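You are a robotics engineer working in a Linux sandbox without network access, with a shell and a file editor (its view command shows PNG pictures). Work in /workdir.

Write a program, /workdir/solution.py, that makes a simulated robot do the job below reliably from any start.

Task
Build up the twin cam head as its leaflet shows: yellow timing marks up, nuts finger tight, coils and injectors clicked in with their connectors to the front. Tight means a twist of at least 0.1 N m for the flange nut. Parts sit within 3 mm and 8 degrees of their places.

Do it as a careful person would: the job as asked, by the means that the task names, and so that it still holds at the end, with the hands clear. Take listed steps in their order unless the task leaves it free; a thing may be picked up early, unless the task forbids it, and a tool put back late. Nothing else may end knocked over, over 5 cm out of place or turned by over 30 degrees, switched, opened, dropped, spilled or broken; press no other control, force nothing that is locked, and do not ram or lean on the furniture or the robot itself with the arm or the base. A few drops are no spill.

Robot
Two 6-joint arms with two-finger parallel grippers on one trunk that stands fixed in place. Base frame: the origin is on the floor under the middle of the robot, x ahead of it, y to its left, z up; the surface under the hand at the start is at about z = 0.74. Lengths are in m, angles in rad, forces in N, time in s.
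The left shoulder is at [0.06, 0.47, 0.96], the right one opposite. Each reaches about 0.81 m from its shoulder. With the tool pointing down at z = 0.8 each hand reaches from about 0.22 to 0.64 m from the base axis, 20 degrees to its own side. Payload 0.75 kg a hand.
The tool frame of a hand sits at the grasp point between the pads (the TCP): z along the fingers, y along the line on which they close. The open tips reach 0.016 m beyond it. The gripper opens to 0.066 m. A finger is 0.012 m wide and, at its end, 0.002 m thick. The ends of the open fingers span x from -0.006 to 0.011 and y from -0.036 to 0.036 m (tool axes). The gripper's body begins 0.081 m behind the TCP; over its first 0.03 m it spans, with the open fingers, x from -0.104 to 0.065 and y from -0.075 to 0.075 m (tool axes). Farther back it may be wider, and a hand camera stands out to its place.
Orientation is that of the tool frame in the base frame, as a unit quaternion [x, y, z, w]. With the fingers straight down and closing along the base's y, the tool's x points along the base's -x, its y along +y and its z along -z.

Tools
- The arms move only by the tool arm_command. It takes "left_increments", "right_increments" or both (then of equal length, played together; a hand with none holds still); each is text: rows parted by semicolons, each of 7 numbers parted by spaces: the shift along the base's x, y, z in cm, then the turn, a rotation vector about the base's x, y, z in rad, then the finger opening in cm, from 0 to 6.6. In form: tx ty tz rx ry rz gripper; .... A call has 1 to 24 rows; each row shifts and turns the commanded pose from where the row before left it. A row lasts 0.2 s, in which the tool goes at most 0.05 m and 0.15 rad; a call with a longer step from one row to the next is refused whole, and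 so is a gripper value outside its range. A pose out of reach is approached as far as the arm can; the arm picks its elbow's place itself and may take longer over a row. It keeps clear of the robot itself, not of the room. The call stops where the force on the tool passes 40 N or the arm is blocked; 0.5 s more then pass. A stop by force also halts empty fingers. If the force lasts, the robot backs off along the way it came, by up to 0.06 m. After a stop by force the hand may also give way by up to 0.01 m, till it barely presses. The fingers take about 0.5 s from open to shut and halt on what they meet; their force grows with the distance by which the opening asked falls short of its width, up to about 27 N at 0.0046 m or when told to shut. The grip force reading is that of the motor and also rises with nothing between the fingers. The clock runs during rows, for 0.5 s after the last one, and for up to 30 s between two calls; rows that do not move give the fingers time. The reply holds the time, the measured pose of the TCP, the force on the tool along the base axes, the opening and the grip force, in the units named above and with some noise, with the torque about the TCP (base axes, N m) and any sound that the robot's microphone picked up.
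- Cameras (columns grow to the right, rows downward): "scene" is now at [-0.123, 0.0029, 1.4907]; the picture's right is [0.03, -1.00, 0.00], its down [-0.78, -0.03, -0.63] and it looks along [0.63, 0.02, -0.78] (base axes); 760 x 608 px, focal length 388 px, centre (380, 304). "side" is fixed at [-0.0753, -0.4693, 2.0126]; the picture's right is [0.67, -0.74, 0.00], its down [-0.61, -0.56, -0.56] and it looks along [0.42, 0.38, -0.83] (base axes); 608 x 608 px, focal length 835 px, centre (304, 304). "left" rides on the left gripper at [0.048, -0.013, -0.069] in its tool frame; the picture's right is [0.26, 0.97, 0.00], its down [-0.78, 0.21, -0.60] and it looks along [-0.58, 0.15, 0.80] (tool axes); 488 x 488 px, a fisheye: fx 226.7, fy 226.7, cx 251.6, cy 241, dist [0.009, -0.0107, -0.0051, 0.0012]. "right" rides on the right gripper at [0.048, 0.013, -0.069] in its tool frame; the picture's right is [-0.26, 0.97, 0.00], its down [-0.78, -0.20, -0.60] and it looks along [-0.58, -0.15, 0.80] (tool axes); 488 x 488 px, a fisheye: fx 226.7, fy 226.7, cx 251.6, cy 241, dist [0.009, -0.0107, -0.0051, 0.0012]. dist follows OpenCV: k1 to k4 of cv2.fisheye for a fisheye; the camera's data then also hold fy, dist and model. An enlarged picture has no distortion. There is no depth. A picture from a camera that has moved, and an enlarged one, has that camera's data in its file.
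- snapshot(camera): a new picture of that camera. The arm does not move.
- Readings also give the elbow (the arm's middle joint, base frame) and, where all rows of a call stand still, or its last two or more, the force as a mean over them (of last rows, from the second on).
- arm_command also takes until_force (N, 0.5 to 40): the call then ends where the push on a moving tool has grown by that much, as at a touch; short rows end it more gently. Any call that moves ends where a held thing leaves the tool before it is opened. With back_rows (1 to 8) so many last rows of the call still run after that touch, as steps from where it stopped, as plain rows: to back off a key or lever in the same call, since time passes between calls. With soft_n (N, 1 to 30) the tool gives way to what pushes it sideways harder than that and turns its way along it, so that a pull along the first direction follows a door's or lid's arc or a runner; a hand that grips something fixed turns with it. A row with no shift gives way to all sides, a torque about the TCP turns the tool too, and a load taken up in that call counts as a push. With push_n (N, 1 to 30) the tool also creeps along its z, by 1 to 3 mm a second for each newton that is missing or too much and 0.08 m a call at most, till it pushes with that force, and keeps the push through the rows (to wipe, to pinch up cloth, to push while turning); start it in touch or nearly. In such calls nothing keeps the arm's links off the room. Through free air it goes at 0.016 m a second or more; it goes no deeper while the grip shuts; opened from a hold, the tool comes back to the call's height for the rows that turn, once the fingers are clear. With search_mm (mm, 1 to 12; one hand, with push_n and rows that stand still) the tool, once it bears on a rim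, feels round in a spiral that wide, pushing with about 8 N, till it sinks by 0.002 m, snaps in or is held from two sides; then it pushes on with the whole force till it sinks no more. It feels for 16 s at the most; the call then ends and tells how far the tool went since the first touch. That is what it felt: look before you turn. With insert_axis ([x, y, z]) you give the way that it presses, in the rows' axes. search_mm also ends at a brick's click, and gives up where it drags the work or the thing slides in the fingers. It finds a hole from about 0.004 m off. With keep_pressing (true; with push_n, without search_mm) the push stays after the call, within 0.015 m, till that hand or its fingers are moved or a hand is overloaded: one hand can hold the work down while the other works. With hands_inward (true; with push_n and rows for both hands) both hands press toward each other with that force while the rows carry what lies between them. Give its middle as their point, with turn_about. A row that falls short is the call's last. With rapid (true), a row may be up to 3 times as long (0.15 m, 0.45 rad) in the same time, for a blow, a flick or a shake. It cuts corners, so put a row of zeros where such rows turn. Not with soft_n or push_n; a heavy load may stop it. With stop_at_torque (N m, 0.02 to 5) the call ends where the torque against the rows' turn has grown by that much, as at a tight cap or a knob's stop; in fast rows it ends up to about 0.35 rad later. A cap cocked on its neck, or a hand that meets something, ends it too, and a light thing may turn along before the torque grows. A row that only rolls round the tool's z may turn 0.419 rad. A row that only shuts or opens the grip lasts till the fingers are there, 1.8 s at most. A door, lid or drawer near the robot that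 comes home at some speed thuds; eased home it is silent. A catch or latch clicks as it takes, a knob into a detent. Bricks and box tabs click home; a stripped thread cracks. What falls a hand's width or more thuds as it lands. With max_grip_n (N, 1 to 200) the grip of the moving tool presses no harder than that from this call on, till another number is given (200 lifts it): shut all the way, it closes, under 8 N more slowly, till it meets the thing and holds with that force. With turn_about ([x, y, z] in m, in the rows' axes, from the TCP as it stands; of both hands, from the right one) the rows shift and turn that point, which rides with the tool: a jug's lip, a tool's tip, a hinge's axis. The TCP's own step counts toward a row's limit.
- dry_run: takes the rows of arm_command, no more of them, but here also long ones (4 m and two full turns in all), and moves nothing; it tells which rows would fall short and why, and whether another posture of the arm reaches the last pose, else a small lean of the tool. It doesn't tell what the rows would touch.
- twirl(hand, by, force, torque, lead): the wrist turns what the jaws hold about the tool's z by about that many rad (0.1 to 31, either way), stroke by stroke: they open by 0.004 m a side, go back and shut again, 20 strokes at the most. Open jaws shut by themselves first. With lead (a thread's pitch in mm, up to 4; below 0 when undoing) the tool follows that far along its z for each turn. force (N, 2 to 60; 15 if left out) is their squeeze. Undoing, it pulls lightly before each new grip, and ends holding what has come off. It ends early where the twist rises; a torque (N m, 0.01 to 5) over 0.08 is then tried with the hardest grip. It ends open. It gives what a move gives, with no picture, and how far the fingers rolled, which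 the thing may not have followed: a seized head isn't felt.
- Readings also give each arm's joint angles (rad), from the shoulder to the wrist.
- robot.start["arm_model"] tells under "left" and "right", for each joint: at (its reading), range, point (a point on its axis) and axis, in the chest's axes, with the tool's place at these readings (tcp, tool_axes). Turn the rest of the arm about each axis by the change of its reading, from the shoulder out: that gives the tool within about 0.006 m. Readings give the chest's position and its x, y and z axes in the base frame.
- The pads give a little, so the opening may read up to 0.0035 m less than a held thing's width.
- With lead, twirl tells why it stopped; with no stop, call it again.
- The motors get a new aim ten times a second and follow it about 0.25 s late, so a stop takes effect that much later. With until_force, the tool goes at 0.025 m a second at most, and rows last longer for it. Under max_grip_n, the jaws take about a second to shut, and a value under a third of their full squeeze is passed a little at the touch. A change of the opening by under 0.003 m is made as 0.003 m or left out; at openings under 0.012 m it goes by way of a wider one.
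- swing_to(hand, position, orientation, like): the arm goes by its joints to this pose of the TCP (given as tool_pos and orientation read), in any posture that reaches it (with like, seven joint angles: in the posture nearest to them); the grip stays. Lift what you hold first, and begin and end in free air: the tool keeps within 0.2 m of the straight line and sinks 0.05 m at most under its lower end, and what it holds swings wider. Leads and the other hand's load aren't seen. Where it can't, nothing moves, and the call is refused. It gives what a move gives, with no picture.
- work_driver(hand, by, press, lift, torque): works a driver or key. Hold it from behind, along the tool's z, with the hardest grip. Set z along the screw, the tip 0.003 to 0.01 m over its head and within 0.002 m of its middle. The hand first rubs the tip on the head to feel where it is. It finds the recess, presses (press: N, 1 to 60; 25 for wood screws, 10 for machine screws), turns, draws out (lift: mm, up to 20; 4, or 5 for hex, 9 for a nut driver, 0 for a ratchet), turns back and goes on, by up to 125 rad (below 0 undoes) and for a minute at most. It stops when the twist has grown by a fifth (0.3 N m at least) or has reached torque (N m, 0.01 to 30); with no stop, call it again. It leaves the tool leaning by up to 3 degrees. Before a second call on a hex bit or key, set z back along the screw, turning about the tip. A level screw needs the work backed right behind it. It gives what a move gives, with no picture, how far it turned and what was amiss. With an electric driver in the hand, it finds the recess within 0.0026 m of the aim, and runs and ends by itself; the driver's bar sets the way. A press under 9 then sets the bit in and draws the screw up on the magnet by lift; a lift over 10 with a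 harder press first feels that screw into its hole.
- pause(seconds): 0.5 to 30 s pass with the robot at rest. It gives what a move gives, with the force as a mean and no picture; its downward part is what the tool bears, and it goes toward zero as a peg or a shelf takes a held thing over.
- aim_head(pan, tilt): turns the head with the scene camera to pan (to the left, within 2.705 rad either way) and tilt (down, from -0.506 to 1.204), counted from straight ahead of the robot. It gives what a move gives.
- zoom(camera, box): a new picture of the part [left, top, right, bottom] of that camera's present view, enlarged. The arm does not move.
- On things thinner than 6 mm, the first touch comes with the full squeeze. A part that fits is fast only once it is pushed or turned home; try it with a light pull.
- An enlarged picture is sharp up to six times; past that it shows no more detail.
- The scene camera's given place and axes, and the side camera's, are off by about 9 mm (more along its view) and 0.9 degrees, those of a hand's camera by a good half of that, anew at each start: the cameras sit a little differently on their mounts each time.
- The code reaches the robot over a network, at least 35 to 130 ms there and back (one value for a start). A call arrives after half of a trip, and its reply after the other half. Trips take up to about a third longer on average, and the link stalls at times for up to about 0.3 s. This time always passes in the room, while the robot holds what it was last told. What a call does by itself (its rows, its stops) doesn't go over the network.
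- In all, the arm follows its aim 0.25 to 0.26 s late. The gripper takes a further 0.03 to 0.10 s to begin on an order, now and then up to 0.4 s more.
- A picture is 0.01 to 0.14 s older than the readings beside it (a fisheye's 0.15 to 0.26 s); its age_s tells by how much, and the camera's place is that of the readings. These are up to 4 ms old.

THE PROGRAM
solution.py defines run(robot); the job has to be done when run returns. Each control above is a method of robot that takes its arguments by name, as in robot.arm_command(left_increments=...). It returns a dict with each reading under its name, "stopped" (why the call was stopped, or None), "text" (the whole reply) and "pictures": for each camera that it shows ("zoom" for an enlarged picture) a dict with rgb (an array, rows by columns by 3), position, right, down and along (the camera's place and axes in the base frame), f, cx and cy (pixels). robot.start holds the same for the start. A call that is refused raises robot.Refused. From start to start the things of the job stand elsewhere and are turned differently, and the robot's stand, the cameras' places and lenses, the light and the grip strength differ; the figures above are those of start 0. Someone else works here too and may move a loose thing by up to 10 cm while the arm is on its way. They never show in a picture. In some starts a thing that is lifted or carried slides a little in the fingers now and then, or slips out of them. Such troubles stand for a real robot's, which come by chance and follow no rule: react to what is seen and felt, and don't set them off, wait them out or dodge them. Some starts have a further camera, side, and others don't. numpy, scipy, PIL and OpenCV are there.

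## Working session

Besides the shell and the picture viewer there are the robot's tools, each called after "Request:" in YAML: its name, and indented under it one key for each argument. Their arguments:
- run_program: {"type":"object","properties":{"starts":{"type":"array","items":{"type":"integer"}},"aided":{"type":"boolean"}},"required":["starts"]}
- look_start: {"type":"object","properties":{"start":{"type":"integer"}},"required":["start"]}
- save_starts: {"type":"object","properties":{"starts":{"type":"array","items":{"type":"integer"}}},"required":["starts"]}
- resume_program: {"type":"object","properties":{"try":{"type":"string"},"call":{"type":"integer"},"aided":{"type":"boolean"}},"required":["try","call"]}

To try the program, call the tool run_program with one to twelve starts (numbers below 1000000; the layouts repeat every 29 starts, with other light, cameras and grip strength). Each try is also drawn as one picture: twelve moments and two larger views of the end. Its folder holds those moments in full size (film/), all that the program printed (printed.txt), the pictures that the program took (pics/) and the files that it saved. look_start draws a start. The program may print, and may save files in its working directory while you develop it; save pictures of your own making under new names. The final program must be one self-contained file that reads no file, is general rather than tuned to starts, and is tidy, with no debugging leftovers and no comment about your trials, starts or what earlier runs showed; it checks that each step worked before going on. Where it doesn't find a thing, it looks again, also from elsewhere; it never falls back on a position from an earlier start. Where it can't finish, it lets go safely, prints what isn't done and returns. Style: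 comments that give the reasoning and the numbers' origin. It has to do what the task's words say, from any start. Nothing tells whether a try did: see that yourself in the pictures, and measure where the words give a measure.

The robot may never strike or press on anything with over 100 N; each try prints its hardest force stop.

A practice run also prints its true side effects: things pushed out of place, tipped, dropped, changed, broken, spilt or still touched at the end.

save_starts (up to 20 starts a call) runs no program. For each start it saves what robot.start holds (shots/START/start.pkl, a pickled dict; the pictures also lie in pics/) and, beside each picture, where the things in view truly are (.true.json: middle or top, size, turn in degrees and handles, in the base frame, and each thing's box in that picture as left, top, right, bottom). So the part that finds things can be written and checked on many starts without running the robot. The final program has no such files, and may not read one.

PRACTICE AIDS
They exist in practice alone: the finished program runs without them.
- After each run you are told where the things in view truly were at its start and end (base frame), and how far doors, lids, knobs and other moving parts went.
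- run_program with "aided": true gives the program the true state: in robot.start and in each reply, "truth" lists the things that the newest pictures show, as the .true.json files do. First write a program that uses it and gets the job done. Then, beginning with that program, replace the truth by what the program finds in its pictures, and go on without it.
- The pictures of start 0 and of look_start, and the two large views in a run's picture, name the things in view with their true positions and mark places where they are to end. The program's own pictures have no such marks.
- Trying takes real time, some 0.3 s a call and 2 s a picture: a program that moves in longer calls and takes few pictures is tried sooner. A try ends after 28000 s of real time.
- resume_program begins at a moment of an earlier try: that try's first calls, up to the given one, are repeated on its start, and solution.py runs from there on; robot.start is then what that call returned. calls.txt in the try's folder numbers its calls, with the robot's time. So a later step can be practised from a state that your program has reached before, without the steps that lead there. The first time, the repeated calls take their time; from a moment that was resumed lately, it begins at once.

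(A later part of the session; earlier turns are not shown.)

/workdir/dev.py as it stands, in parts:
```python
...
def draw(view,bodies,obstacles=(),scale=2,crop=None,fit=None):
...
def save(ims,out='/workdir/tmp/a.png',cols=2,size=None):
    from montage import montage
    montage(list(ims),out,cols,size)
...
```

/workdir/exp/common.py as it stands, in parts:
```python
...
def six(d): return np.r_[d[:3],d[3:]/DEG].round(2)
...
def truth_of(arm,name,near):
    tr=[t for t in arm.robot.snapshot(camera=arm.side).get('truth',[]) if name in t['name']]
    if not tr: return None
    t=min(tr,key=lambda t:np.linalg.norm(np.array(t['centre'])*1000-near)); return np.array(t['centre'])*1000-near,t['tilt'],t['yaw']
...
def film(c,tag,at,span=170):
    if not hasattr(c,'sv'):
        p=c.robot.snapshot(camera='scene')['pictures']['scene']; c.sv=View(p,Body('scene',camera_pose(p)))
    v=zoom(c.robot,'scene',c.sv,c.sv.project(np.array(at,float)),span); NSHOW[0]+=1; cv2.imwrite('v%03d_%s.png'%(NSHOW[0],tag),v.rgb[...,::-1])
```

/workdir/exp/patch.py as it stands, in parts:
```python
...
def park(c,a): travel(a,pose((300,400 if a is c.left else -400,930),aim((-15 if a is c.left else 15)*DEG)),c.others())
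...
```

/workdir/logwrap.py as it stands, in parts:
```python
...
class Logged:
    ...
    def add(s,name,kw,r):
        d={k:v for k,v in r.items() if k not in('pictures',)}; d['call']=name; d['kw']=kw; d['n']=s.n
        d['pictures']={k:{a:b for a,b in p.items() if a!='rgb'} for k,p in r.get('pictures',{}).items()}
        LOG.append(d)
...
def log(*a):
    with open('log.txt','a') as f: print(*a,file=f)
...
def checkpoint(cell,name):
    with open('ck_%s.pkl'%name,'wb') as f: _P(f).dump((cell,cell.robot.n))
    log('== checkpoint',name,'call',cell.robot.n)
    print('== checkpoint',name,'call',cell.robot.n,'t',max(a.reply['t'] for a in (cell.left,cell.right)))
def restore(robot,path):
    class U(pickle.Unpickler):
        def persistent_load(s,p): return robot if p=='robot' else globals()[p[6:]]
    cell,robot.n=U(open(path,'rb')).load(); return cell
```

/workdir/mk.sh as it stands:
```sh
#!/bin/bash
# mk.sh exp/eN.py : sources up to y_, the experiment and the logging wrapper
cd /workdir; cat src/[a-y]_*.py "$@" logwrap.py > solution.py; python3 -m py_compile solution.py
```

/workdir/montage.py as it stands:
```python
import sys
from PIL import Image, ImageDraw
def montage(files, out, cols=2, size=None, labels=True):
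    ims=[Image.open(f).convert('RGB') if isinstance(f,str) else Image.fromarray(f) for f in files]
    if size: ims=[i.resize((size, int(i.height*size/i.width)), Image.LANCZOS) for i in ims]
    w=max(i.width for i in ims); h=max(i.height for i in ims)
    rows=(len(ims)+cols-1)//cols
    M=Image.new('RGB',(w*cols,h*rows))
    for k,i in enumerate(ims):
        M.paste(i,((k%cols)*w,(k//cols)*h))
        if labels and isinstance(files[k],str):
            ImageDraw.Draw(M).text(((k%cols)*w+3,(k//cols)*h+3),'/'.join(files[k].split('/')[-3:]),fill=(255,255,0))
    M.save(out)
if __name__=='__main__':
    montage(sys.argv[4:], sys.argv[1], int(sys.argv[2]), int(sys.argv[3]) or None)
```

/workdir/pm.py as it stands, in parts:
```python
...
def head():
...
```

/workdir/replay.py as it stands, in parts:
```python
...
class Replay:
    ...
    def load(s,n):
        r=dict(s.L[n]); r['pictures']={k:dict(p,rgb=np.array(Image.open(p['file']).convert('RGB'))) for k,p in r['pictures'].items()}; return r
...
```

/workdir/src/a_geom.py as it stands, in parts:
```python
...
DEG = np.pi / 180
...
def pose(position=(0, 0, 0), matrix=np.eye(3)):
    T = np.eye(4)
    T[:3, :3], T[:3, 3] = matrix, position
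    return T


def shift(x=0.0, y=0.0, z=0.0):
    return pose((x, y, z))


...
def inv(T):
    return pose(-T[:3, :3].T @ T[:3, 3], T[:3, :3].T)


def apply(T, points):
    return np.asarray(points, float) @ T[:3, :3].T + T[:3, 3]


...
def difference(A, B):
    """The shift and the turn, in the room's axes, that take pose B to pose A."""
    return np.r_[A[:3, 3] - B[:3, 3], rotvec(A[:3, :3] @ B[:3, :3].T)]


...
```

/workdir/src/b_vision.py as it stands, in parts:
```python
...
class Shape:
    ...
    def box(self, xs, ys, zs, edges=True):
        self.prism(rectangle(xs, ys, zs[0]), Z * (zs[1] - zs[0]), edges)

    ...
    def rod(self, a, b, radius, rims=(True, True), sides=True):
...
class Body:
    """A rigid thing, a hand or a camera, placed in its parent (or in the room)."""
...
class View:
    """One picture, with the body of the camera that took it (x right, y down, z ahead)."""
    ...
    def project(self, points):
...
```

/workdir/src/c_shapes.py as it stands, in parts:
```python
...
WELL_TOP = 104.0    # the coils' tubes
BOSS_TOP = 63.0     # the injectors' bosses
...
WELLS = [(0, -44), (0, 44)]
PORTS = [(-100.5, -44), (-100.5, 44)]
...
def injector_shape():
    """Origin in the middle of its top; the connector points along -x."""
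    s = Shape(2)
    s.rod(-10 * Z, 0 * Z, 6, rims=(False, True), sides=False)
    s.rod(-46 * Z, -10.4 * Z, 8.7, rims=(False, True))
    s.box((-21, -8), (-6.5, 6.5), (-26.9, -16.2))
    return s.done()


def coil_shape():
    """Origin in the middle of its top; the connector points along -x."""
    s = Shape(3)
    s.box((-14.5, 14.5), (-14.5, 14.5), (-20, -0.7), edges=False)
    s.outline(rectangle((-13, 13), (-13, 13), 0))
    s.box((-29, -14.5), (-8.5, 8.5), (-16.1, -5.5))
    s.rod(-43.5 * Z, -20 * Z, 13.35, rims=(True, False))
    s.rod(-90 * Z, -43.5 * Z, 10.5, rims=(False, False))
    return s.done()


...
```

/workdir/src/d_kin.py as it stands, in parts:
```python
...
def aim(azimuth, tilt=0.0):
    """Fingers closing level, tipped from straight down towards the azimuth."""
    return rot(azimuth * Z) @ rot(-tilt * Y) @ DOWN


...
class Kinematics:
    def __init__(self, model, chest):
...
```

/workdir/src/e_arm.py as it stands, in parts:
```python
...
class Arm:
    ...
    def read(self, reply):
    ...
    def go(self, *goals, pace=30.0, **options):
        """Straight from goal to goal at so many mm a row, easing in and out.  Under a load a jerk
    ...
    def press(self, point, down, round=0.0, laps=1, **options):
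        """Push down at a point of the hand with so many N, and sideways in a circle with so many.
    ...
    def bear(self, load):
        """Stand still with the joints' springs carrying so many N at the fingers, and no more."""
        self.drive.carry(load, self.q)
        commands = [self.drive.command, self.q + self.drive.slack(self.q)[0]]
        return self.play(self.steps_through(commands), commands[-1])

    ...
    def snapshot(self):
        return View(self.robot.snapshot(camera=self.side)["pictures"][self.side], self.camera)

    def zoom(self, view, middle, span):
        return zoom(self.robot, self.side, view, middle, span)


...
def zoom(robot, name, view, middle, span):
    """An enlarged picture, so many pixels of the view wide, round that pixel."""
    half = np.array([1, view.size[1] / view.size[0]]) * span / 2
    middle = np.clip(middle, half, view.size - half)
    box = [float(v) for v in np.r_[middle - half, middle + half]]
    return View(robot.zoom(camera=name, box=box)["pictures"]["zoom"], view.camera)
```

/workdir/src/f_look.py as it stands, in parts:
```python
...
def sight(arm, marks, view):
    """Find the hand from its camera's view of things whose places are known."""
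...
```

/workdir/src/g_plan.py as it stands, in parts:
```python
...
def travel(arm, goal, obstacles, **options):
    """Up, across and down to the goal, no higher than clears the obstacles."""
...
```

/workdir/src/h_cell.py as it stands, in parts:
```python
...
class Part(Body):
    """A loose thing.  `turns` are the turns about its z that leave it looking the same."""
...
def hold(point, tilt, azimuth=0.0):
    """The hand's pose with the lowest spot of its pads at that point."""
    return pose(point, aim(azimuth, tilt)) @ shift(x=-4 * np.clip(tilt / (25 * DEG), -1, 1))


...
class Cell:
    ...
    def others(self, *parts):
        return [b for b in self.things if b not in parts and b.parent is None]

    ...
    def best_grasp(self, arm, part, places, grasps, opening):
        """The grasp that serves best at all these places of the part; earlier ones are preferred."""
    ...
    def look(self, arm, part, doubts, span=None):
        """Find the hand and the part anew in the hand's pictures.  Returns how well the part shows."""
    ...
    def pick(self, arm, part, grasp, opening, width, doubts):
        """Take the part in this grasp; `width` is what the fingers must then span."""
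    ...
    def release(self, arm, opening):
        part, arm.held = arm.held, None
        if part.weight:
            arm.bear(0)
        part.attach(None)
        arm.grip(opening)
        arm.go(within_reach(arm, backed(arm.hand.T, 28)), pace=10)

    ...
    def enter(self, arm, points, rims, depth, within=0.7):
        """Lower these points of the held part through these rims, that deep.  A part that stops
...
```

View /workdir/tmp/m.png

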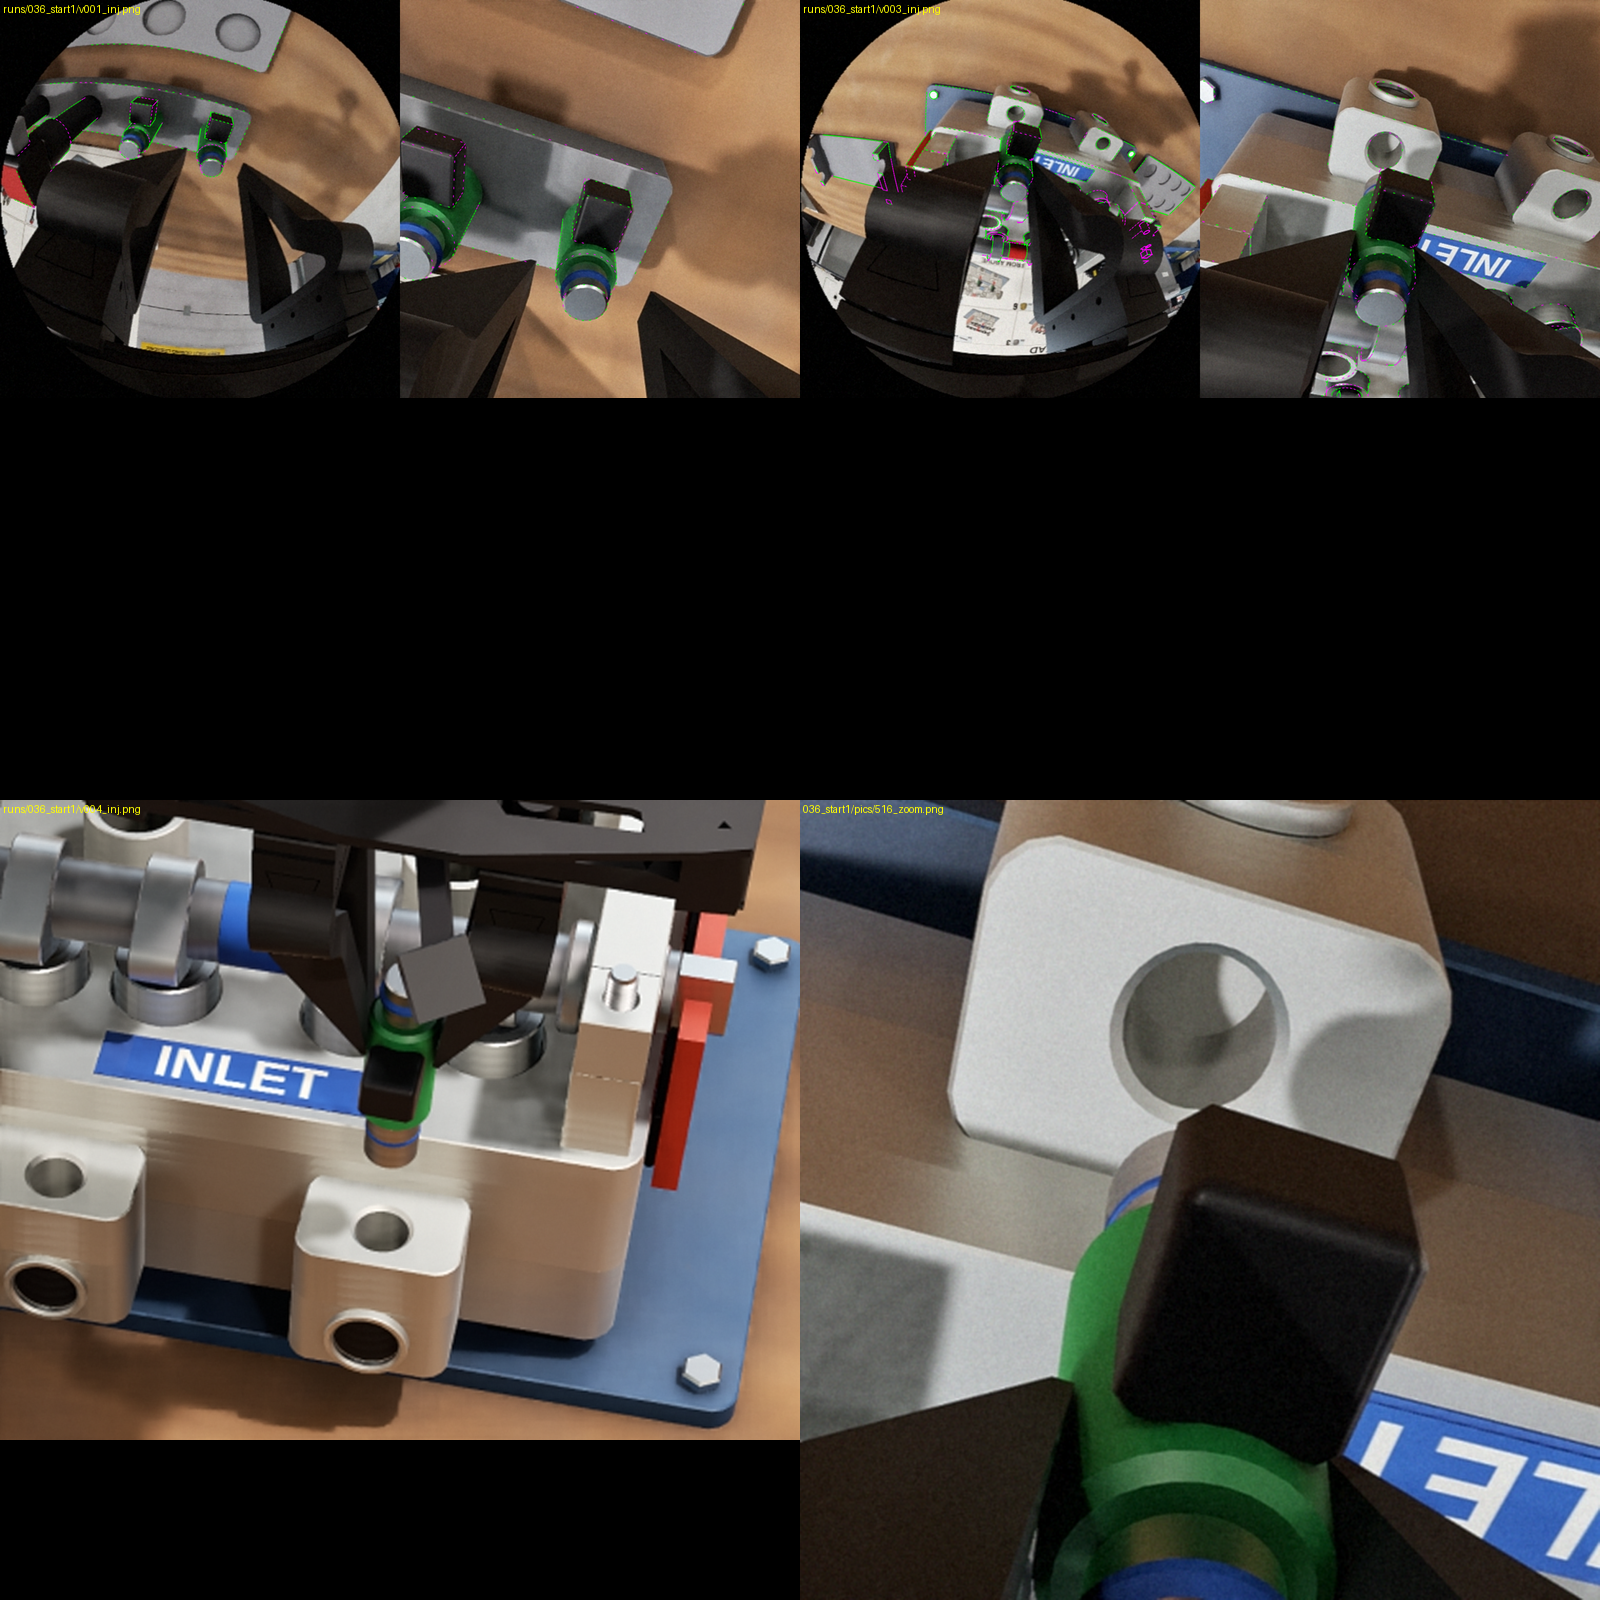

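```bash
cd /workdir && python3 - <<'EOF'
import json,glob
seen=set()
for f in glob.glob('shots/*/pics/*.true.json')+glob.glob('shots/*/*.true.json'):
    d=json.load(open(f)); d=d if isinstance(d,list) else d.get('things',d)
    for t in d:
        if t['name'] not in seen: seen.add(t['name']); print({k:v for k,v in t.items() if k!='box'})
EOF
cat pm.py | head -60; cat dev.py | head -50
```

```text
{'name': 'bucket tappet', 'centre': [0.525, 0.325, 0.755], 'size': [0.027, 0.027, 0.024], 'yaw': -90.0, 'tilt': 0, 'foot_top_z': [0.743, 0.767]}
{'name': 'blue banded camshaft', 'centre': [0.619, -0.18, 0.773], 'size': [0.254, 0.057, 0.057], 'yaw': -90.0, 'tilt': 0, 'foot_top_z': [0.745, 0.802]}
{'name': 'red banded camshaft', 'centre': [0.683, -0.18, 0.773], 'size': [0.254, 0.057, 0.057], 'yaw': -90.0, 'tilt': 0, 'foot_top_z': [0.745, 0.802]}
{'name': 'bearing bridge', 'centre': [0.425, -0.143, 0.749], 'size': [0.018, 0.16, 0.018], 'yaw': 4.0, 'tilt': 0, 'foot_top_z': [0.74, 0.758]}
{'name': 'flange nut', 'centre': [0.562, -0.177, 0.746], 'size': [0.017, 0.017, 0.013], 'yaw': -108.0, 'tilt': 0, 'foot_top_z': [0.74, 0.753]}
from dev import *
class P(dict):
    def __call__(s,name,v): return s.setdefault(name,float(v))
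p=P()
if os.path.exists('/workdir/tmp/params.json'): p.update(json.load(open('/workdir/tmp/params.json')))
A=np.array
def head():
    s=Shape(4); deck=p('deck',84.5)
    s.slab((-p('hx',85),p('hx',85)),(-p('hy',107),p('hy',107)),(8,deck),9)
    px,py,pz=p('platex',95),p('platey',143),p('platez',8)
    s.slab((-px,px),(-py,py),(0,pz),9)
    for a,b in itertools.product((-1,1),(-1,1)):
        for y in (p('by1',26),p('by2',62)):
            s.circle(A((a*p('bx',45),b*y,deck)),p('bore_r',15))
        st=A((a*p('stx',70),b*p('sty',95),0))
        s.rod(st+Z*p('wall',109),st+Z*p('stud_top',137),p('stud_r',3.7),rims=(False,False))
        s.circle(st+Z*p('stud_tip',138),p('stud_tip_r',3))
        s.circle(A((a*p('boltx',83),b*p('bolty',133),p('boltz',11))),p('bolt_r',5.2))
    for b in (-1,1):
        c=A((0,b*p('tube_y',44),0))
        s.rod(c+Z*deck,c+Z*p('tube_z',105),p('tube_r',15),rims=(False,True)); s.circle(c+Z*p('tube_z',105),p('tube_in',11))
        ys=sorted((b*p('wy1',86),b*p('wy2',104)))
        for xs in ((-p('wx',80),-p('sad2',57.5)),(-p('sad1',32.5),p('sad1',32.5)),(p('sad2',57.5),p('wx',80))):
            s.box(xs,ys,(deck,p('wall',109)),edges=False); s.outline(rectangle(xs,ys,p('wall',109)))
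        s.box((-80,80),ys,(deck,98),edges=False)
        for y in ys: s.line((-p('wx',80),y,deck),(-p('wx',80),y,p('wall',109)))
        w=p('boss_w',21); yb=b*p('boss_y',44)
        s.slab((p('boss_x0',-114),-80),(yb-w,yb+w),(24,p('boss_z',65)),7)
        s.circle(A((p('inj_x',-100.5),yb,p('boss_z',65))),p('inj_r',8.3))
        s.circle(A((p('port_x',-117),yb,p('port_z',37))),p('port_r',9),X)
    s.outline(rectangle((p('l1a',-81),p('l1b',-65)),(-p('l1y',38),p('l1y',38)),deck))
    s.outline(rectangle((p('l2a',66),p('l2b',80)),(-p('l2y',38),p('l2y',38)),deck))
    ys=(p('ry0',-117),p('ry1',-111)); zs=(p('rz0',58),p('rz1',112)); rx=p('rx',65)
    s.box((-rx,rx),ys,(zs[0],97),edges=False)
    for xs in ((-rx,-p('slot2',51.5)),(-p('slot1',38.5),p('slot1',38.5)),(p('slot2',51.5),rx)):
        s.box(xs,ys,(97,zs[1]),edges=False); s.outline(rectangle(xs,ys,zs[1]))
    s.outline([(-rx,ys[0],zs[1]),(-rx,ys[0],zs[0]),(rx,ys[0],zs[0]),(rx,ys[0],zs[1])],closed=False)
    s.outline([(-rx,ys[1],zs[1]),(-rx,ys[1],zs[0]),(-rx,ys[0],zs[0])],closed=False)
    return s.done()
def tappet():
    s=Shape(2.5); h=p('tap_h',24); r=p('tap_r',13.4)
    s.rod((0,0,1),(0,0,h-.7),r,rims=(False,False)); s.circle(Z*h,p('tap_rim',13)); s.circle(Z*h,p('shim_r',9.8)); return s.done()
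def tray():
    s=Shape(5); s.slab((-p('trx',52),p('trx',52)),(-p('try',104),p('try',104)),(0,p('trz',7)),5); return s.done()
def rack():
    s=Shape(5); s.slab((-p('rkx',22),p('rkx',22)),(p('rky0',-105),p('rky1',105)),(0,p('rkz',20)),5); return s.done()
def bridge():
    s=Shape(4); L,w,h=p('brl',80),p('brw',9),p('brh',18)
    s.box((-L,L),(-w,w),(0,h),edges=False); s.outline(rectangle((-L,L),(-w,w),h))
    for a in (-1,1):
        s.circle(A((a*p('brx',70),0,h)),p('brr',4.3))
        for b in (-1,1): s.line((a*L,b*w,0),(a*L,b*w,h))
    return s.done()
def nut():
    s=Shape(1.8); h=p('nh',13); ring=polygon(Z*p('nf',2),p('nr',7.2),6,start=30*DEG)
    s.prism(ring,Z*(h-p('nf',2)),edges=False); s.outline(polygon(Z*h,p('nr',7.2),6,start=30*DEG))
    for q in ring: s.line(q,q+Z*(h-p('nf',2)))
    s.circle(Z*h,p('nhole',4.3)); s.rod(Z*0,Z*p('nfz',1.5),p('nfr',8.5),rims=(False,True),sides=False); return s.done()
def camshaft():
    s=Shape(3)
import glob, json, pickle, os, sys
import numpy as np
from PIL import Image
np.set_printoptions(precision=2, suppress=True, linewidth=220)
for _f in sorted(glob.glob('/workdir/src/[a-y]_*.py')):
    exec(compile(open(_f).read(), _f, 'exec'))
def loadpic(path):
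    d=json.load(open(path.replace('.png','.json'))); d['rgb']=np.array(Image.open(path).convert('RGB')); return d
def picpose(p):
    M=np.array([p['right'],p['down'],p['along']],float).T
    u,_,vt=np.linalg.svd(M); return pose(np.array(p['position'])*1000,u@vt)
def draw(view,bodies,obstacles=(),scale=2,crop=None,fit=None):
    im=cv2.resize(view.rgb,None,fx=scale,fy=scale,interpolation=cv2.INTER_CUBIC)
    es=[e for e in fit.edges if e.view is view] if fit else [Edges(view,b,list(bodies)+list(obstacles)) for b in bodies]
    for e in es:
        if not len(e.rows): continue
        e.match(1.0)
        for p,a,o,s in zip(e.pixels,e.along,e.offset,e.strength):
            c=(0,255,0) if abs(o)<1 and s>0.15 else (255,0,255)
            p1=((p+0.5-a*1.2)*scale-0.5)*16; p2=((p+0.5+a*1.2)*scale-0.5)*16
            cv2.line(im,tuple(np.round(p1).astype(int)),tuple(np.round(p2).astype(int)),c,1,cv2.LINE_AA,4)
    if crop is not None: im=im[int(crop[1]*scale):int(crop[3]*scale),int(crop[0]*scale):int(crop[2]*scale)]
    return im
def rectify(view,T,us,vs,res=0.25,grid=10):
    """plane = T's xy; picture right = +x, up = +y"""
    U,V=np.meshgrid(np.arange(us[0],us[1],res),np.arange(vs[1],vs[0],-res))
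    P=apply(T,np.stack([U,V,0*U],-1)); px=view.project(P).astype(np.float32)
    im=cv2.remap(view.rgb,px,None,cv2.INTER_CUBIC)
    ov=im.copy()
    for u in np.arange(np.ceil(us[0]/grid)*grid,us[1],grid):
        x=int(round((u-us[0])/res)); cv2.line(ov,(x,0),(x,im.shape[0]),(0,255,255),1)
    for v in np.arange(np.ceil(vs[0]/grid)*grid,vs[1],grid):
        y=int(round((vs[1]-v)/res)); cv2.line(ov,(0,y),(im.shape[1],y),(0,255,255),1)
    im=cv2.addWeighted(im,0.7,ov,0.3,0)
    for u in np.arange(np.ceil(us[0]/grid)*grid,us[1],grid): cv2.putText(im,'%g'%u,(int((u-us[0])/res)+1,10),0,0.35,(255,255,0),1)
    for v in np.arange(np.ceil(vs[0]/grid)*grid,vs[1],grid): cv2.putText(im,'%g'%v,(1,int((vs[1]-v)/res)-1),0,0.35,(255,255,0),1)
    return im
def save(ims,out='/workdir/tmp/a.png',cols=2,size=None):
    from montage import montage
    montage(list(ims),out,cols,size)
def tri(obs):
    rs=[(v.camera.world[:3,3],v.rays(np.array(p,float))) for v,p in obs]
    A=sum(np.eye(3)-np.outer(d,d) for p,d in rs); b=sum((np.eye(3)-np.outer(d,d))@p for p,d in rs)
    x=np.linalg.solve(A,b); return x,max(np.linalg.norm(np.cross(x-p,d)) for p,d in rs)
```

```bash
cd /workdir && python3 - <<'EOF'
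p='src/c_shapes.py'; s=open(p).read()
s=s.replace("""    s.box((-21, -8), (-6.5, 6.5), (-26.9, -16.2))
""","""    s.box((-21, -8), (-6.5, 6.5), (-26.9, -16.2))
    s.rod(-63.6 * Z, -46 * Z, 6.7, rims=(True, False))
""")
s=s.replace("s.rod(-90 * Z, -43.5 * Z, 10.5, rims=(False, False))","s.rod(-106.4 * Z, -43.5 * Z, 10.5, rims=(True, False))")
open(p,'w').write(s)
EOF
cat >> exp/patch.py <<'EOF'
def sounds(r):
    t=r['text']; return [l for l in t.split('\n') if 'sound' in l or 'click' in l or 'heard' in l]
def dump(name,v,T): pickle.dump((v.rgb,v.f,v.centre,inv(T)@v.camera.world),open(name+'.pkl','wb'))
EOF
cat > exp/e18.py <<'EOF'
def experiment(robot):
    c=restore(robot,'/workdir/runs/029_start1/ck_bridges.pkl'); W=c.W; L,R=c.left,c.right; head=c.head
    for name,shape,xy,top,ln,gz,wd in (('i0',injector_shape,PORTS[0],BOSS_TOP,63.6,-27,17.4),('k0',coil_shape,WELLS[0],WELL_TOP,106.4,-16,29)):
        s=W[name]; s.shape=shape(); Part.__init__(s,s.name,s.T,s.shape); c.marks.remove(s); mouth=head.T@shift(*xy,top+ln)
        gl,m=c.best_grasp(L,s,[s.T,mouth,shift(z=-18)@mouth],[hold((0,0,gz),t*DEG) for t in (25,30,35,40,45,50)],wd+12)
        c.pick(L,s,gl,wd+14,wd,[1.5,1.5,1,.02,.02,.05])
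        L.go(shift(z=15)@L.hand.T,pace=8)
        c.look(L,s,[1,.5,1,.03,.03,.03],span=250)
        travel(L,shift(430,20,820+ln/2)@inv(s.T),c.others())
        travel(R,pose((420,-50,835),aim(70*DEG,40*DEG)),c.others()); v=R.snapshot(); f=sight(R,c.marks,v); z=R.zoom(v,v.project(apply(s.world,(0,0,-ln/2))),ln*2.2)
        dump(name+'R',z,s.world); park(c,R)
        travel(L,shift(z=14)@mouth@inv(s.T),c.others())
        c.look(L,s,[1,.5,1,.03,.03,.03],span=200)
        v=L.snapshot(); dump(name+'L',L.zoom(v,v.project(apply(s.world,(0,0,-ln*.7))),130),s.world)
        for h in (10,8): L.go(shift(z=h)@mouth@inv(s.T),pace=8); log(' go miss',six(difference(s.world,shift(z=h)@mouth)))
        checkpoint(c,'over'+name)
        tip=np.array([0,0,-ln]); ok=c.enter(L,tip,apply(mouth,tip),70); log('ENTER',ok,six(difference(s.world,mouth)))
        checkpoint(c,'in'+name)
        for F in (6,10,14,18,22,26):
            L.press(apply(s.T,tip),F); log(' press',F,six(difference(s.world,mouth)),L.force,sounds(L.reply),L.reply['stopped'])
        L.bear(0); log(' eased',six(difference(s.world,mouth)),L.force)
        c.release(L,wd+12); c.look(L,s,[.5,.5,3,.01,.01,.05]); log(' lies',six(difference(s.T,mouth)),truth_of(L,'injector' if name=='i0' else 'coil',mouth[:3,3]))
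        film(c,name,s.T[:3,3]-20*Z,70)
EOF
./mk.sh exp/common.py exp/patch.py exp/e18.py
```

```text
(no output)
```

Request:
resume_program:
  try: "029_start1"
  call: 440
  aided: true

```text
start 1: the program ran to its end; ended at 855 s after 91 calls; force stops 0; side effects: none; picture: runs/037_start1/film.png
truly, at the start (base frame, m): bucket tappet middle [0.525, 0.325, 0.755], turned -90.0 degrees; bucket tappet middle [0.525, 0.377, 0.755], turned -90.0 degrees; bucket tappet middle [0.525, 0.429, 0.755], turned -90.0 degrees; bucket tappet middle [0.525, 0.481, 0.755], turned -90.0 degrees; bucket tappet middle [0.581, 0.325, 0.755], turned -90.0 degrees; bucket tappet middle [0.581, 0.377, 0.755], turned -90.0 degrees; bucket tappet middle [0.581, 0.429, 0.755], turned -90.0 degrees; bucket tappet middle [0.581, 0.481, 0.755], turned -90.0 degrees; blue banded camshaft middle [0.619, -0.18, 0.773], turned -90.0 degrees; red banded camshaft middle [0.683, -0.18, 0.773], turned -90.0 degrees; bearing bridge middle [0.557, -0.137, 0.749], turned 0.0 degrees; bearing bridge middle [0.431, -0.155, 0.749], turned -35.0 degrees; flange nut middle [0.543, -0.244, 0.746], turned -82.0 degrees; flange nut middle [0.621, -0.342, 0.746], turned -93.0 degrees; flange nut middle [0.541, -0.296, 0.746], turned -99.0 degrees; flange nut middle [0.37, -0.285, 0.746], turned -67.0 degrees
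truly, at the end (base frame, m): bucket tappet middle [0.55, 0.063, 0.823], turned -90.0 degrees; bucket tappet middle [0.55, 0.099, 0.823], turned 180.0 degrees; bucket tappet middle [0.55, 0.151, 0.823], turned -120.0 degrees; bucket tappet middle [0.55, 0.187, 0.823], turned -165.0 degrees; bucket tappet middle [0.64, 0.063, 0.823], turned -75.0 degrees; bucket tappet middle [0.64, 0.099, 0.823], turned 180.0 degrees; bucket tappet middle [0.64, 0.151, 0.823], turned -150.0 degrees; bucket tappet middle [0.64, 0.187, 0.823], turned -104.0 degrees; blue banded camshaft middle [0.55, 0.131, 0.85], turned -90.0 degrees; red banded camshaft middle [0.64, 0.131, 0.85], turned -90.0 degrees; bearing bridge middle [0.595, 0.22, 0.859], turned 90.0 degrees; bearing bridge middle [0.595, 0.03, 0.859], turned 90.0 degrees; flange nut middle [0.543, -0.244, 0.746], turned -82.0 degrees; flange nut middle [0.621, -0.342, 0.746], turned -93.0 degrees; flange nut middle [0.541, -0.296, 0.746], turned -99.0 degrees; flange nut middle [0.37, -0.285, 0.746], turned -67.0 degrees
== checkpoint overi0 call 465 t 762.0
== checkpoint ini0 call 475 t 778.3
== checkpoint overk0 call 513 t 834.7
== checkpoint ink0 call 518 t 840.9
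```

```bash
cd /workdir && cat runs/037_start1/log.txt | cut -c1-220; ls runs/037_start1/*.png
```

```text
 grasp inj left merit 0.93 tool [ 0.42  0.   -0.91] [  3.63   0.   -25.31]
  look inj marks 0.72 part 0.72 [-0.29 -0.3   0.56 -0.09  0.24  0.26]
  at [ 0.33  0.19  0.1  -0.04  1.12  0.35]
  grip 16.6 [ 2.21 -0.26  0.83 -0.13  0.6   0.2 ]
  lifted [ 1.98  0.49 26.65 -0.05  0.77  0.34] [ 0.   0.5 -4.7] None
  look inj marks 0.75 part 0.70 [ 0.4  -0.38  0.48  1.   -1.72 -0.01]
  look inj marks 0.67 part 0.66 [-0.27 -0.07  0.13 -0.34 -0.12 -0.24]
 go miss [-0.91 -0.01 -0.59  0.18  0.05 -0.08]
 go miss [-0.34 -0.15 -0.89  0.12  0.12 -0.09]
== checkpoint overi0 call 465
   poised [-0.28  0.18  2.88]
   down [ 0.32 -0.17 -2.6 ] 2.2
   down [ 0.22 -0.15 -6.02] 2.3
   down [ 0.42 -0.37 -8.97] 2.7
   down [  0.62  -0.36 -12.42] 2.2
   down [  0.79  -0.49 -14.53] 3.3
   down [  1.    -0.57 -14.72] 5.7
   press [  1.13  -0.29 -14.85] 6.7
   press [  0.84  -0.54 -15.32] 9.2
ENTER False [  0.86  -0.16 -15.32  -0.34   0.02   0.5 ]
== checkpoint ini0 call 475
 press 6 [  0.76   0.13 -15.32  -0.32   0.09   0.62] [ 2.7 -2.1  8.6] [] None
 press 10 [  0.49   0.88 -15.48  -0.27   0.23   0.73] [ 0.3  0.8 13. ] [] None
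 press 14 [  0.33   1.21 -15.57  -0.41   0.46   0.94] [ 2.2 -1.  16.1] [] None
 press 18 [ -0.22   1.28 -16.04  -0.42   0.67   1.06] [ 1.2 -0.6 18.4] [] None
 press 22 [ -0.29   1.49 -16.63  -0.52   0.8    1.15] [ 5.3 -2.2 20.5] ['heard: snap'] None
 press 26 [ -0.23   1.58 -16.73  -0.71   0.98   1.27] [ 8.5 -9.1 24.2] [] None
 eased [ -0.63   1.08 -16.52  -0.77   1.05   1.32] [-3.3  6.3 -6.3]
  look inj marks 0.72 part 0.68 [ 0.41 -1.18  0.78  0.33 -0.28 -0.3 ]
 lies [ -0.19  -0.08 -15.73  -0.44   0.77   1.03] None
 grasp coil left merit 0.34 tool [ 0.64  0.   -0.77] [  3.06   0.   -13.43]
  look coil marks 0.87 part 0.77 [-0.31  0.26  0.12 -0.2  -0.27  0.75]
  at [ 0.11 -0.09  0.03  0.09  0.04  0.01]
  grip 29.5 [ 0.45  0.33 -0.03  0.06 -0.02 -0.19]
  lifted [-1.74  0.09 19.74  0.19  0.65 -0.33] [ 0.1 -0.9 -6.3] None
  look coil marks 0.88 part 0.80 [ 0.87  0.06 -0.33 -0.14 -0.31 -1.44]
  look coil marks 0.71 part 0.60 [-1.41 -0.05  0.15 -1.28  2.6   1.23]
 go miss [-0.1   0.17 -2.89  0.15  0.15  0.01]
 go miss [-0.12  0.17 -0.81  0.13  0.13  0.05]
== checkpoint overk0 call 513
   poised [-0.38 -0.17  2.57]
   down [ 1.87 -1.62  1.3 ] 2.2
   down [ 1.87 -1.58  1.21] 1.5
ENTER False [ 0.25 -0.83  1.2  -0.41 -0.87 -0.19]
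== checkpoint ink0 call 518
 press 6 [ 0.53 -0.54  0.81 -0.47 -0.92 -0.11] [ 7.4 -6.5 10.3] [] None
 press 10 [-0.18 -0.1   1.06 -0.48 -0.87 -0.09] [ 7.5 -7.6 13.8] [] None
 press 14 [-4.02 -0.78  0.28 -0.24 -0.12  0.07] [-1.4  0.9 15.7] [] None
 press 18 [-9.48 -1.93 -1.41 -0.13  0.93  0.31] [ 2.2 -4.2 20.7] [] None
 press 22 [-19.22  -3.8   -5.03   0.27   2.64   0.69] [-0.3 -2.9 25.7] [] None
 press 26 [-43.1  -10.39 -21.74   1.46   7.05   1.05] [-11.5   3.8  24.7] [] None
 eased [-46.74 -12.23 -24.33   1.5    7.38   0.93] [-4.1  3.1 -3.7]
  look coil marks 0.69 part 0.34 [ 0.37 -0.74  0.05 -0.4  -0.08  8.16]
 lies [-46.36 -12.97 -24.35   1.62   7.17   9.1 ] (array([  54. ,  244. , -154.4]), 0, -90.0)
runs/037_start1/film.png
runs/037_start1/v001_inj.png
runs/037_start1/v002_inj.png
runs/037_start1/v003_inj.png
runs/037_start1/v004_inj.png
runs/037_start1/v005_i0.png
runs/037_start1/v006_coil.png
runs/037_start1/v007_coil.png
runs/037_start1/v008_coil.png
runs/037_start1/v009_coil.png
runs/037_start1/v010_k0.png
```

```bash
cd /workdir && cat > tmp/q3.py <<'EOF'
import sys; sys.path.insert(0,'/workdir')
from dev import *
ims=[]
for n,sh in (('i0R',injector_shape),('i0L',injector_shape),('k0R',coil_shape),('k0L',coil_shape)):
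    rgb,f,c,T=pickle.load(open('runs/037_start1/%s.pkl'%n,'rb'))
    v=View(dict(rgb=rgb,f=f,cx=c[0],cy=c[1]),Body('c',T)); b=Body('b',np.eye(4),sh())
    ims.append(draw(v,[b],scale=1))
ims+=['runs/037_start1/v005_i0.png','runs/037_start1/v010_k0.png']
save(ims,'tmp/m.png',3,560)
EOF
python3 tmp/q3.py
```

```text
(no output)
```

View /workdir/tmp/m.png

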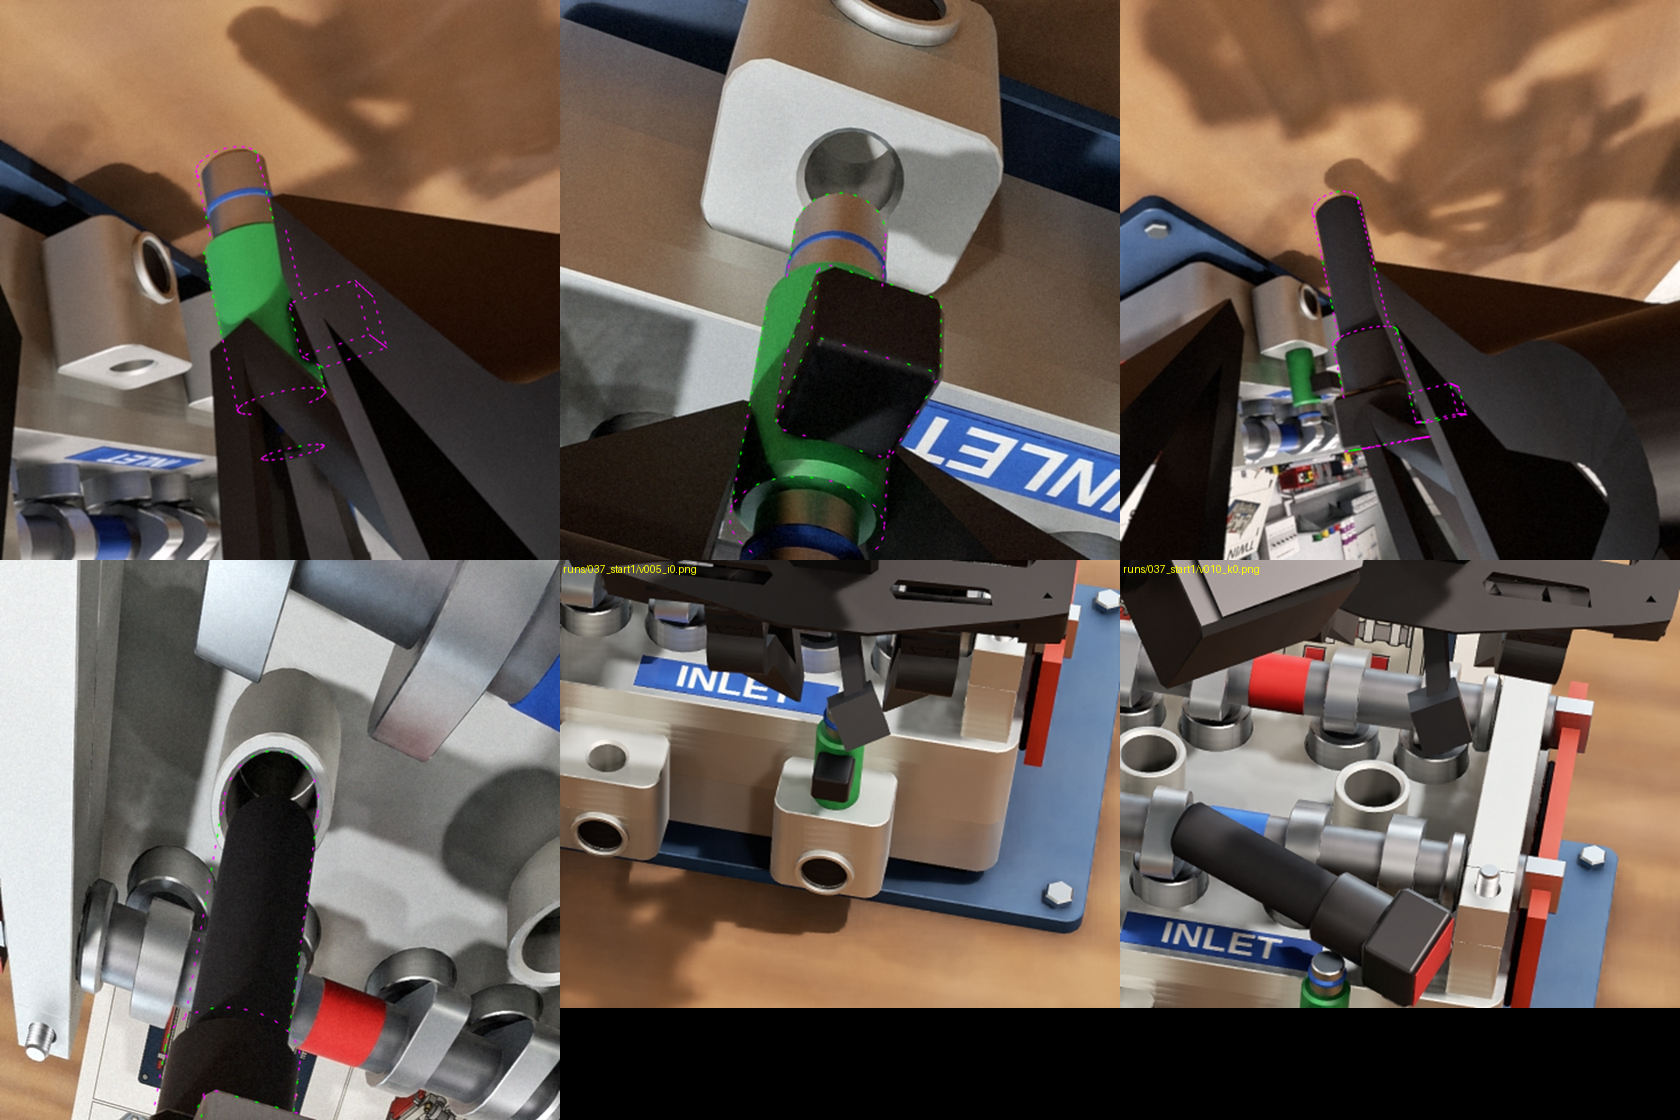

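```bash
cd /workdir && sed -n 75,140p pm.py; ls runs/037_start1/pics runs/033_start1/pics runs/034_start1/pics | grep png | tr '\n' ' '; cat runs/037_start1/pics/$(ls runs/037_start1/pics | grep zoom.json | head -1)
```

```text
                s.outline(pts)
    rod(105,p('spr0',118),r,(False,False))
    rod(p('spr0',118),p('spr1',126),p('spr_r',26),(False,False),sides=False)
    s.box((-p('tang_x',4),p('tang_x',4)),(p('tang0',-121),p('tang1',-107)),(-p('tang_z',9),p('tang_z',9)))
    s.outline(rectangle((-p('mark_x',2.5),p('mark_x',2.5)),(p('mark0',117.5),p('mark1',126.5)),p('mark_z',28.5)))
    return s.done()
def camrack():
    s=Shape(5); s.box((-p('crx',56),p('crx',56)),(-p('cry',103),p('cry',103)),(0,p('crz',3)))
    for b in (-1,1):
        ys=sorted((b*p('cwy0',90),b*p('cwy1',100)))
        for xs in ((-p('cwx',54),-p('cs2',43)),(-p('cs1',21),p('cs1',21)),(p('cs2',43),p('cwx',54))):
            s.box(xs,ys,(3,p('cwz',33)),edges=False); s.outline(rectangle(xs,ys,p('cwz',33)))
        for y in ys: s.line((-p('cwx',54),y,3),(-p('cwx',54),y,p('cwz',33)))
    return s.done()
def injector():   # origin on top
    s=Shape(2); s.rod(Z*p('i_cap',-3),Z*0,p('i_capr',6),(False,True))
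    s.rod(Z*p('i_o0',-6),Z*p('i_o1',-4),p('i_or',7),(False,False),sides=False)
    s.rod(Z*-46,Z*p('i_body',-11),p('i_r',8.5),(False,True))
    s.box((p('i_cx',-21),-8),(-p('i_cy',7),p('i_cy',7)),(p('i_cz0',-28),p('i_cz1',-16)))
    return s.done()
def coil():
    s=Shape(3); s.box((p('c_x0',-14),p('c_x1',14)),(-p('c_y',14),p('c_y',14)),(p('c_z0',-20),-.5),edges=False)
    s.outline(rectangle((p('c_lx0',-12),p('c_lx1',12)),(-p('c_ly',13),p('c_ly',13)),0))
    s.box((p('c_cx',-26),-14),(-p('c_cy',8.5),p('c_cy',8.5)),(p('c_cz0',-17),p('c_cz1',-6)))
    s.rod(Z*p('c_nz',-45),Z*-20,p('c_nr',12.5),(True,False)); s.rod(Z*-90,Z*p('c_nz',-45),p('c_r',10),(False,False))
    return s.done()
def fit_dims(views,bodies,free,names=None,doubts=(4,3,2,1.5,1,1),sig=3.,obstacles=()):
    """bodies carry .make; alternates between matching and one joint Gauss-Newton step on poses and dimensions"""
    makes=list(dict.fromkeys(b.make for b in bodies))
    def rebuild():
        sh={m:m() for m in makes}
        for b in bodies: b.shape=sh[b.make]
        return sh
    rebuild(); names=names or list(p); p0=A([p[n] for n in names]); ties={b:b.T.copy() for b in free}; fb=list(free)
    for doubt in doubts:
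        sh=rebuild(); dsh={}
        for n in names:
            for m in makes:
                for eps in (0.01,-0.01):
                    p[n]+=eps; s2=m(); p[n]-=eps
                    if s2.rows.shape==sh[m].rows.shape: break
                if s2.rows.shape==sh[m].rows.shape and not np.array_equal(s2.rows,sh[m].rows): dsh[n,m]=(s2.rows,eps)
        N=6*len(fb)+len(names)
        tie=np.r_[1/np.concatenate([np.maximum(free[b],1e-6) for b in fb])**2,np.full(len(names),1/sig**2)]
        H=np.diag(tie); g=tie*np.r_[np.concatenate([to_six(inv(b.T)@ties[b]) for b in fb]),p0-A([p[n] for n in names])]
        for v in views:
            for b in bodies:
                e=Edges(v,b,list(bodies)+list(obstacles))
                if not len(e.rows): continue
                e.match(doubt); pts=e.points
                slope=np.stack([np.sum((v.project(pts+0.05*a)-e.pixels)*e.across,1)/0.05 for a in np.eye(3)],1)
                w=e.share*e.strength/(1+(e.offset/(0.6*doubt))**2)
                J=np.zeros((len(pts),N))
                for k,c in enumerate(fb):
                    sg=int(b.rides_on(c))-int(v.camera.rides_on(c))
                    if sg:
                        T=c.world; J[:,6*k:6*k+3]=sg*slope@T[:3,:3]; J[:,6*k+3:6*k+6]=sg*np.cross(pts-T[:3,3],slope)@T[:3,:3]
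                for k,n in enumerate(names):
                    if (n,b.make) in dsh:
                        rows,eps=dsh[n,b.make]; J[:,6*len(fb)+k]=np.sum((edge_points(b,v,rows[e.index])[0]-pts)*slope,1)/eps
                H+=J.T@(J*w[:,None]); g+=J.T@(w*e.offset)
        C=np.linalg.inv(H); d=C@g
        for k,c in enumerate(fb): c.T=c.T@from_six(d[6*k:6*k+6])
        for k,n in enumerate(names): p[n]+=d[6*len(fb)+k]
    rebuild()
    return {n:(p[n],np.sqrt(C[6*len(fb)+k,6*len(fb)+k])) for k,n in enumerate(names)}
497_scene.png 499_right.png 500_zoom.png 502_scene.png 504_right.png 505_zoom.png 512_right.png 513_zoom.png 522_left.png 523_zoom.png 532_left.png 533_zoom.png 540_left.png 542_left.png 544_left.png 545_left.png 546_zoom.png 547_zoom.png 548_zoom.png 552_left.png 553_zoom.png 554_left.png 558_left.png 559_zoom.png 560_left.png 564_left.png 565_zoom.png 566_left.png 569_left.png 570_zoom.png 571_left.png 581_left.png 582_zoom.png 583_left.png 592_left.png 593_zoom.png 594_left.png 604_left.png 605_zoom.png 606_left.png 498_left.png 499_zoom.png 507_left.png 508_zoom.png 512_right.png 513_zoom.png 517_left.png 518_zoom.png 519_left.png 520_zoom.png 542_left.png 543_zoom.png 544_left.png 545_zoom.png 547_left.png 548_zoom.png 557_left.png 558_zoom.png 562_right.png 563_zoom.png 566_left.png 567_zoom.png 568_left.png 569_zoom.png 587_left.png 588_zoom.png 589_left.png 590_zoom.png {"position": [0.582, 0.4736, 0.8653], "right": [-0.2046, 0.9738, -0.0991], "down": [0.4577, 0.1847, 0.8697], "along": [0.8652, 0.1326, -0.4836], "f": 316.3, "cx": 192.4, "cy": 468.7, "age_s": 0.195}
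```

```bash
cd /workdir && python3 montage.py tmp/m.png 1 1400 runs/037_start1/v006_coil.png runs/037_start1/v007_coil.png
```

```text
(no output)
```

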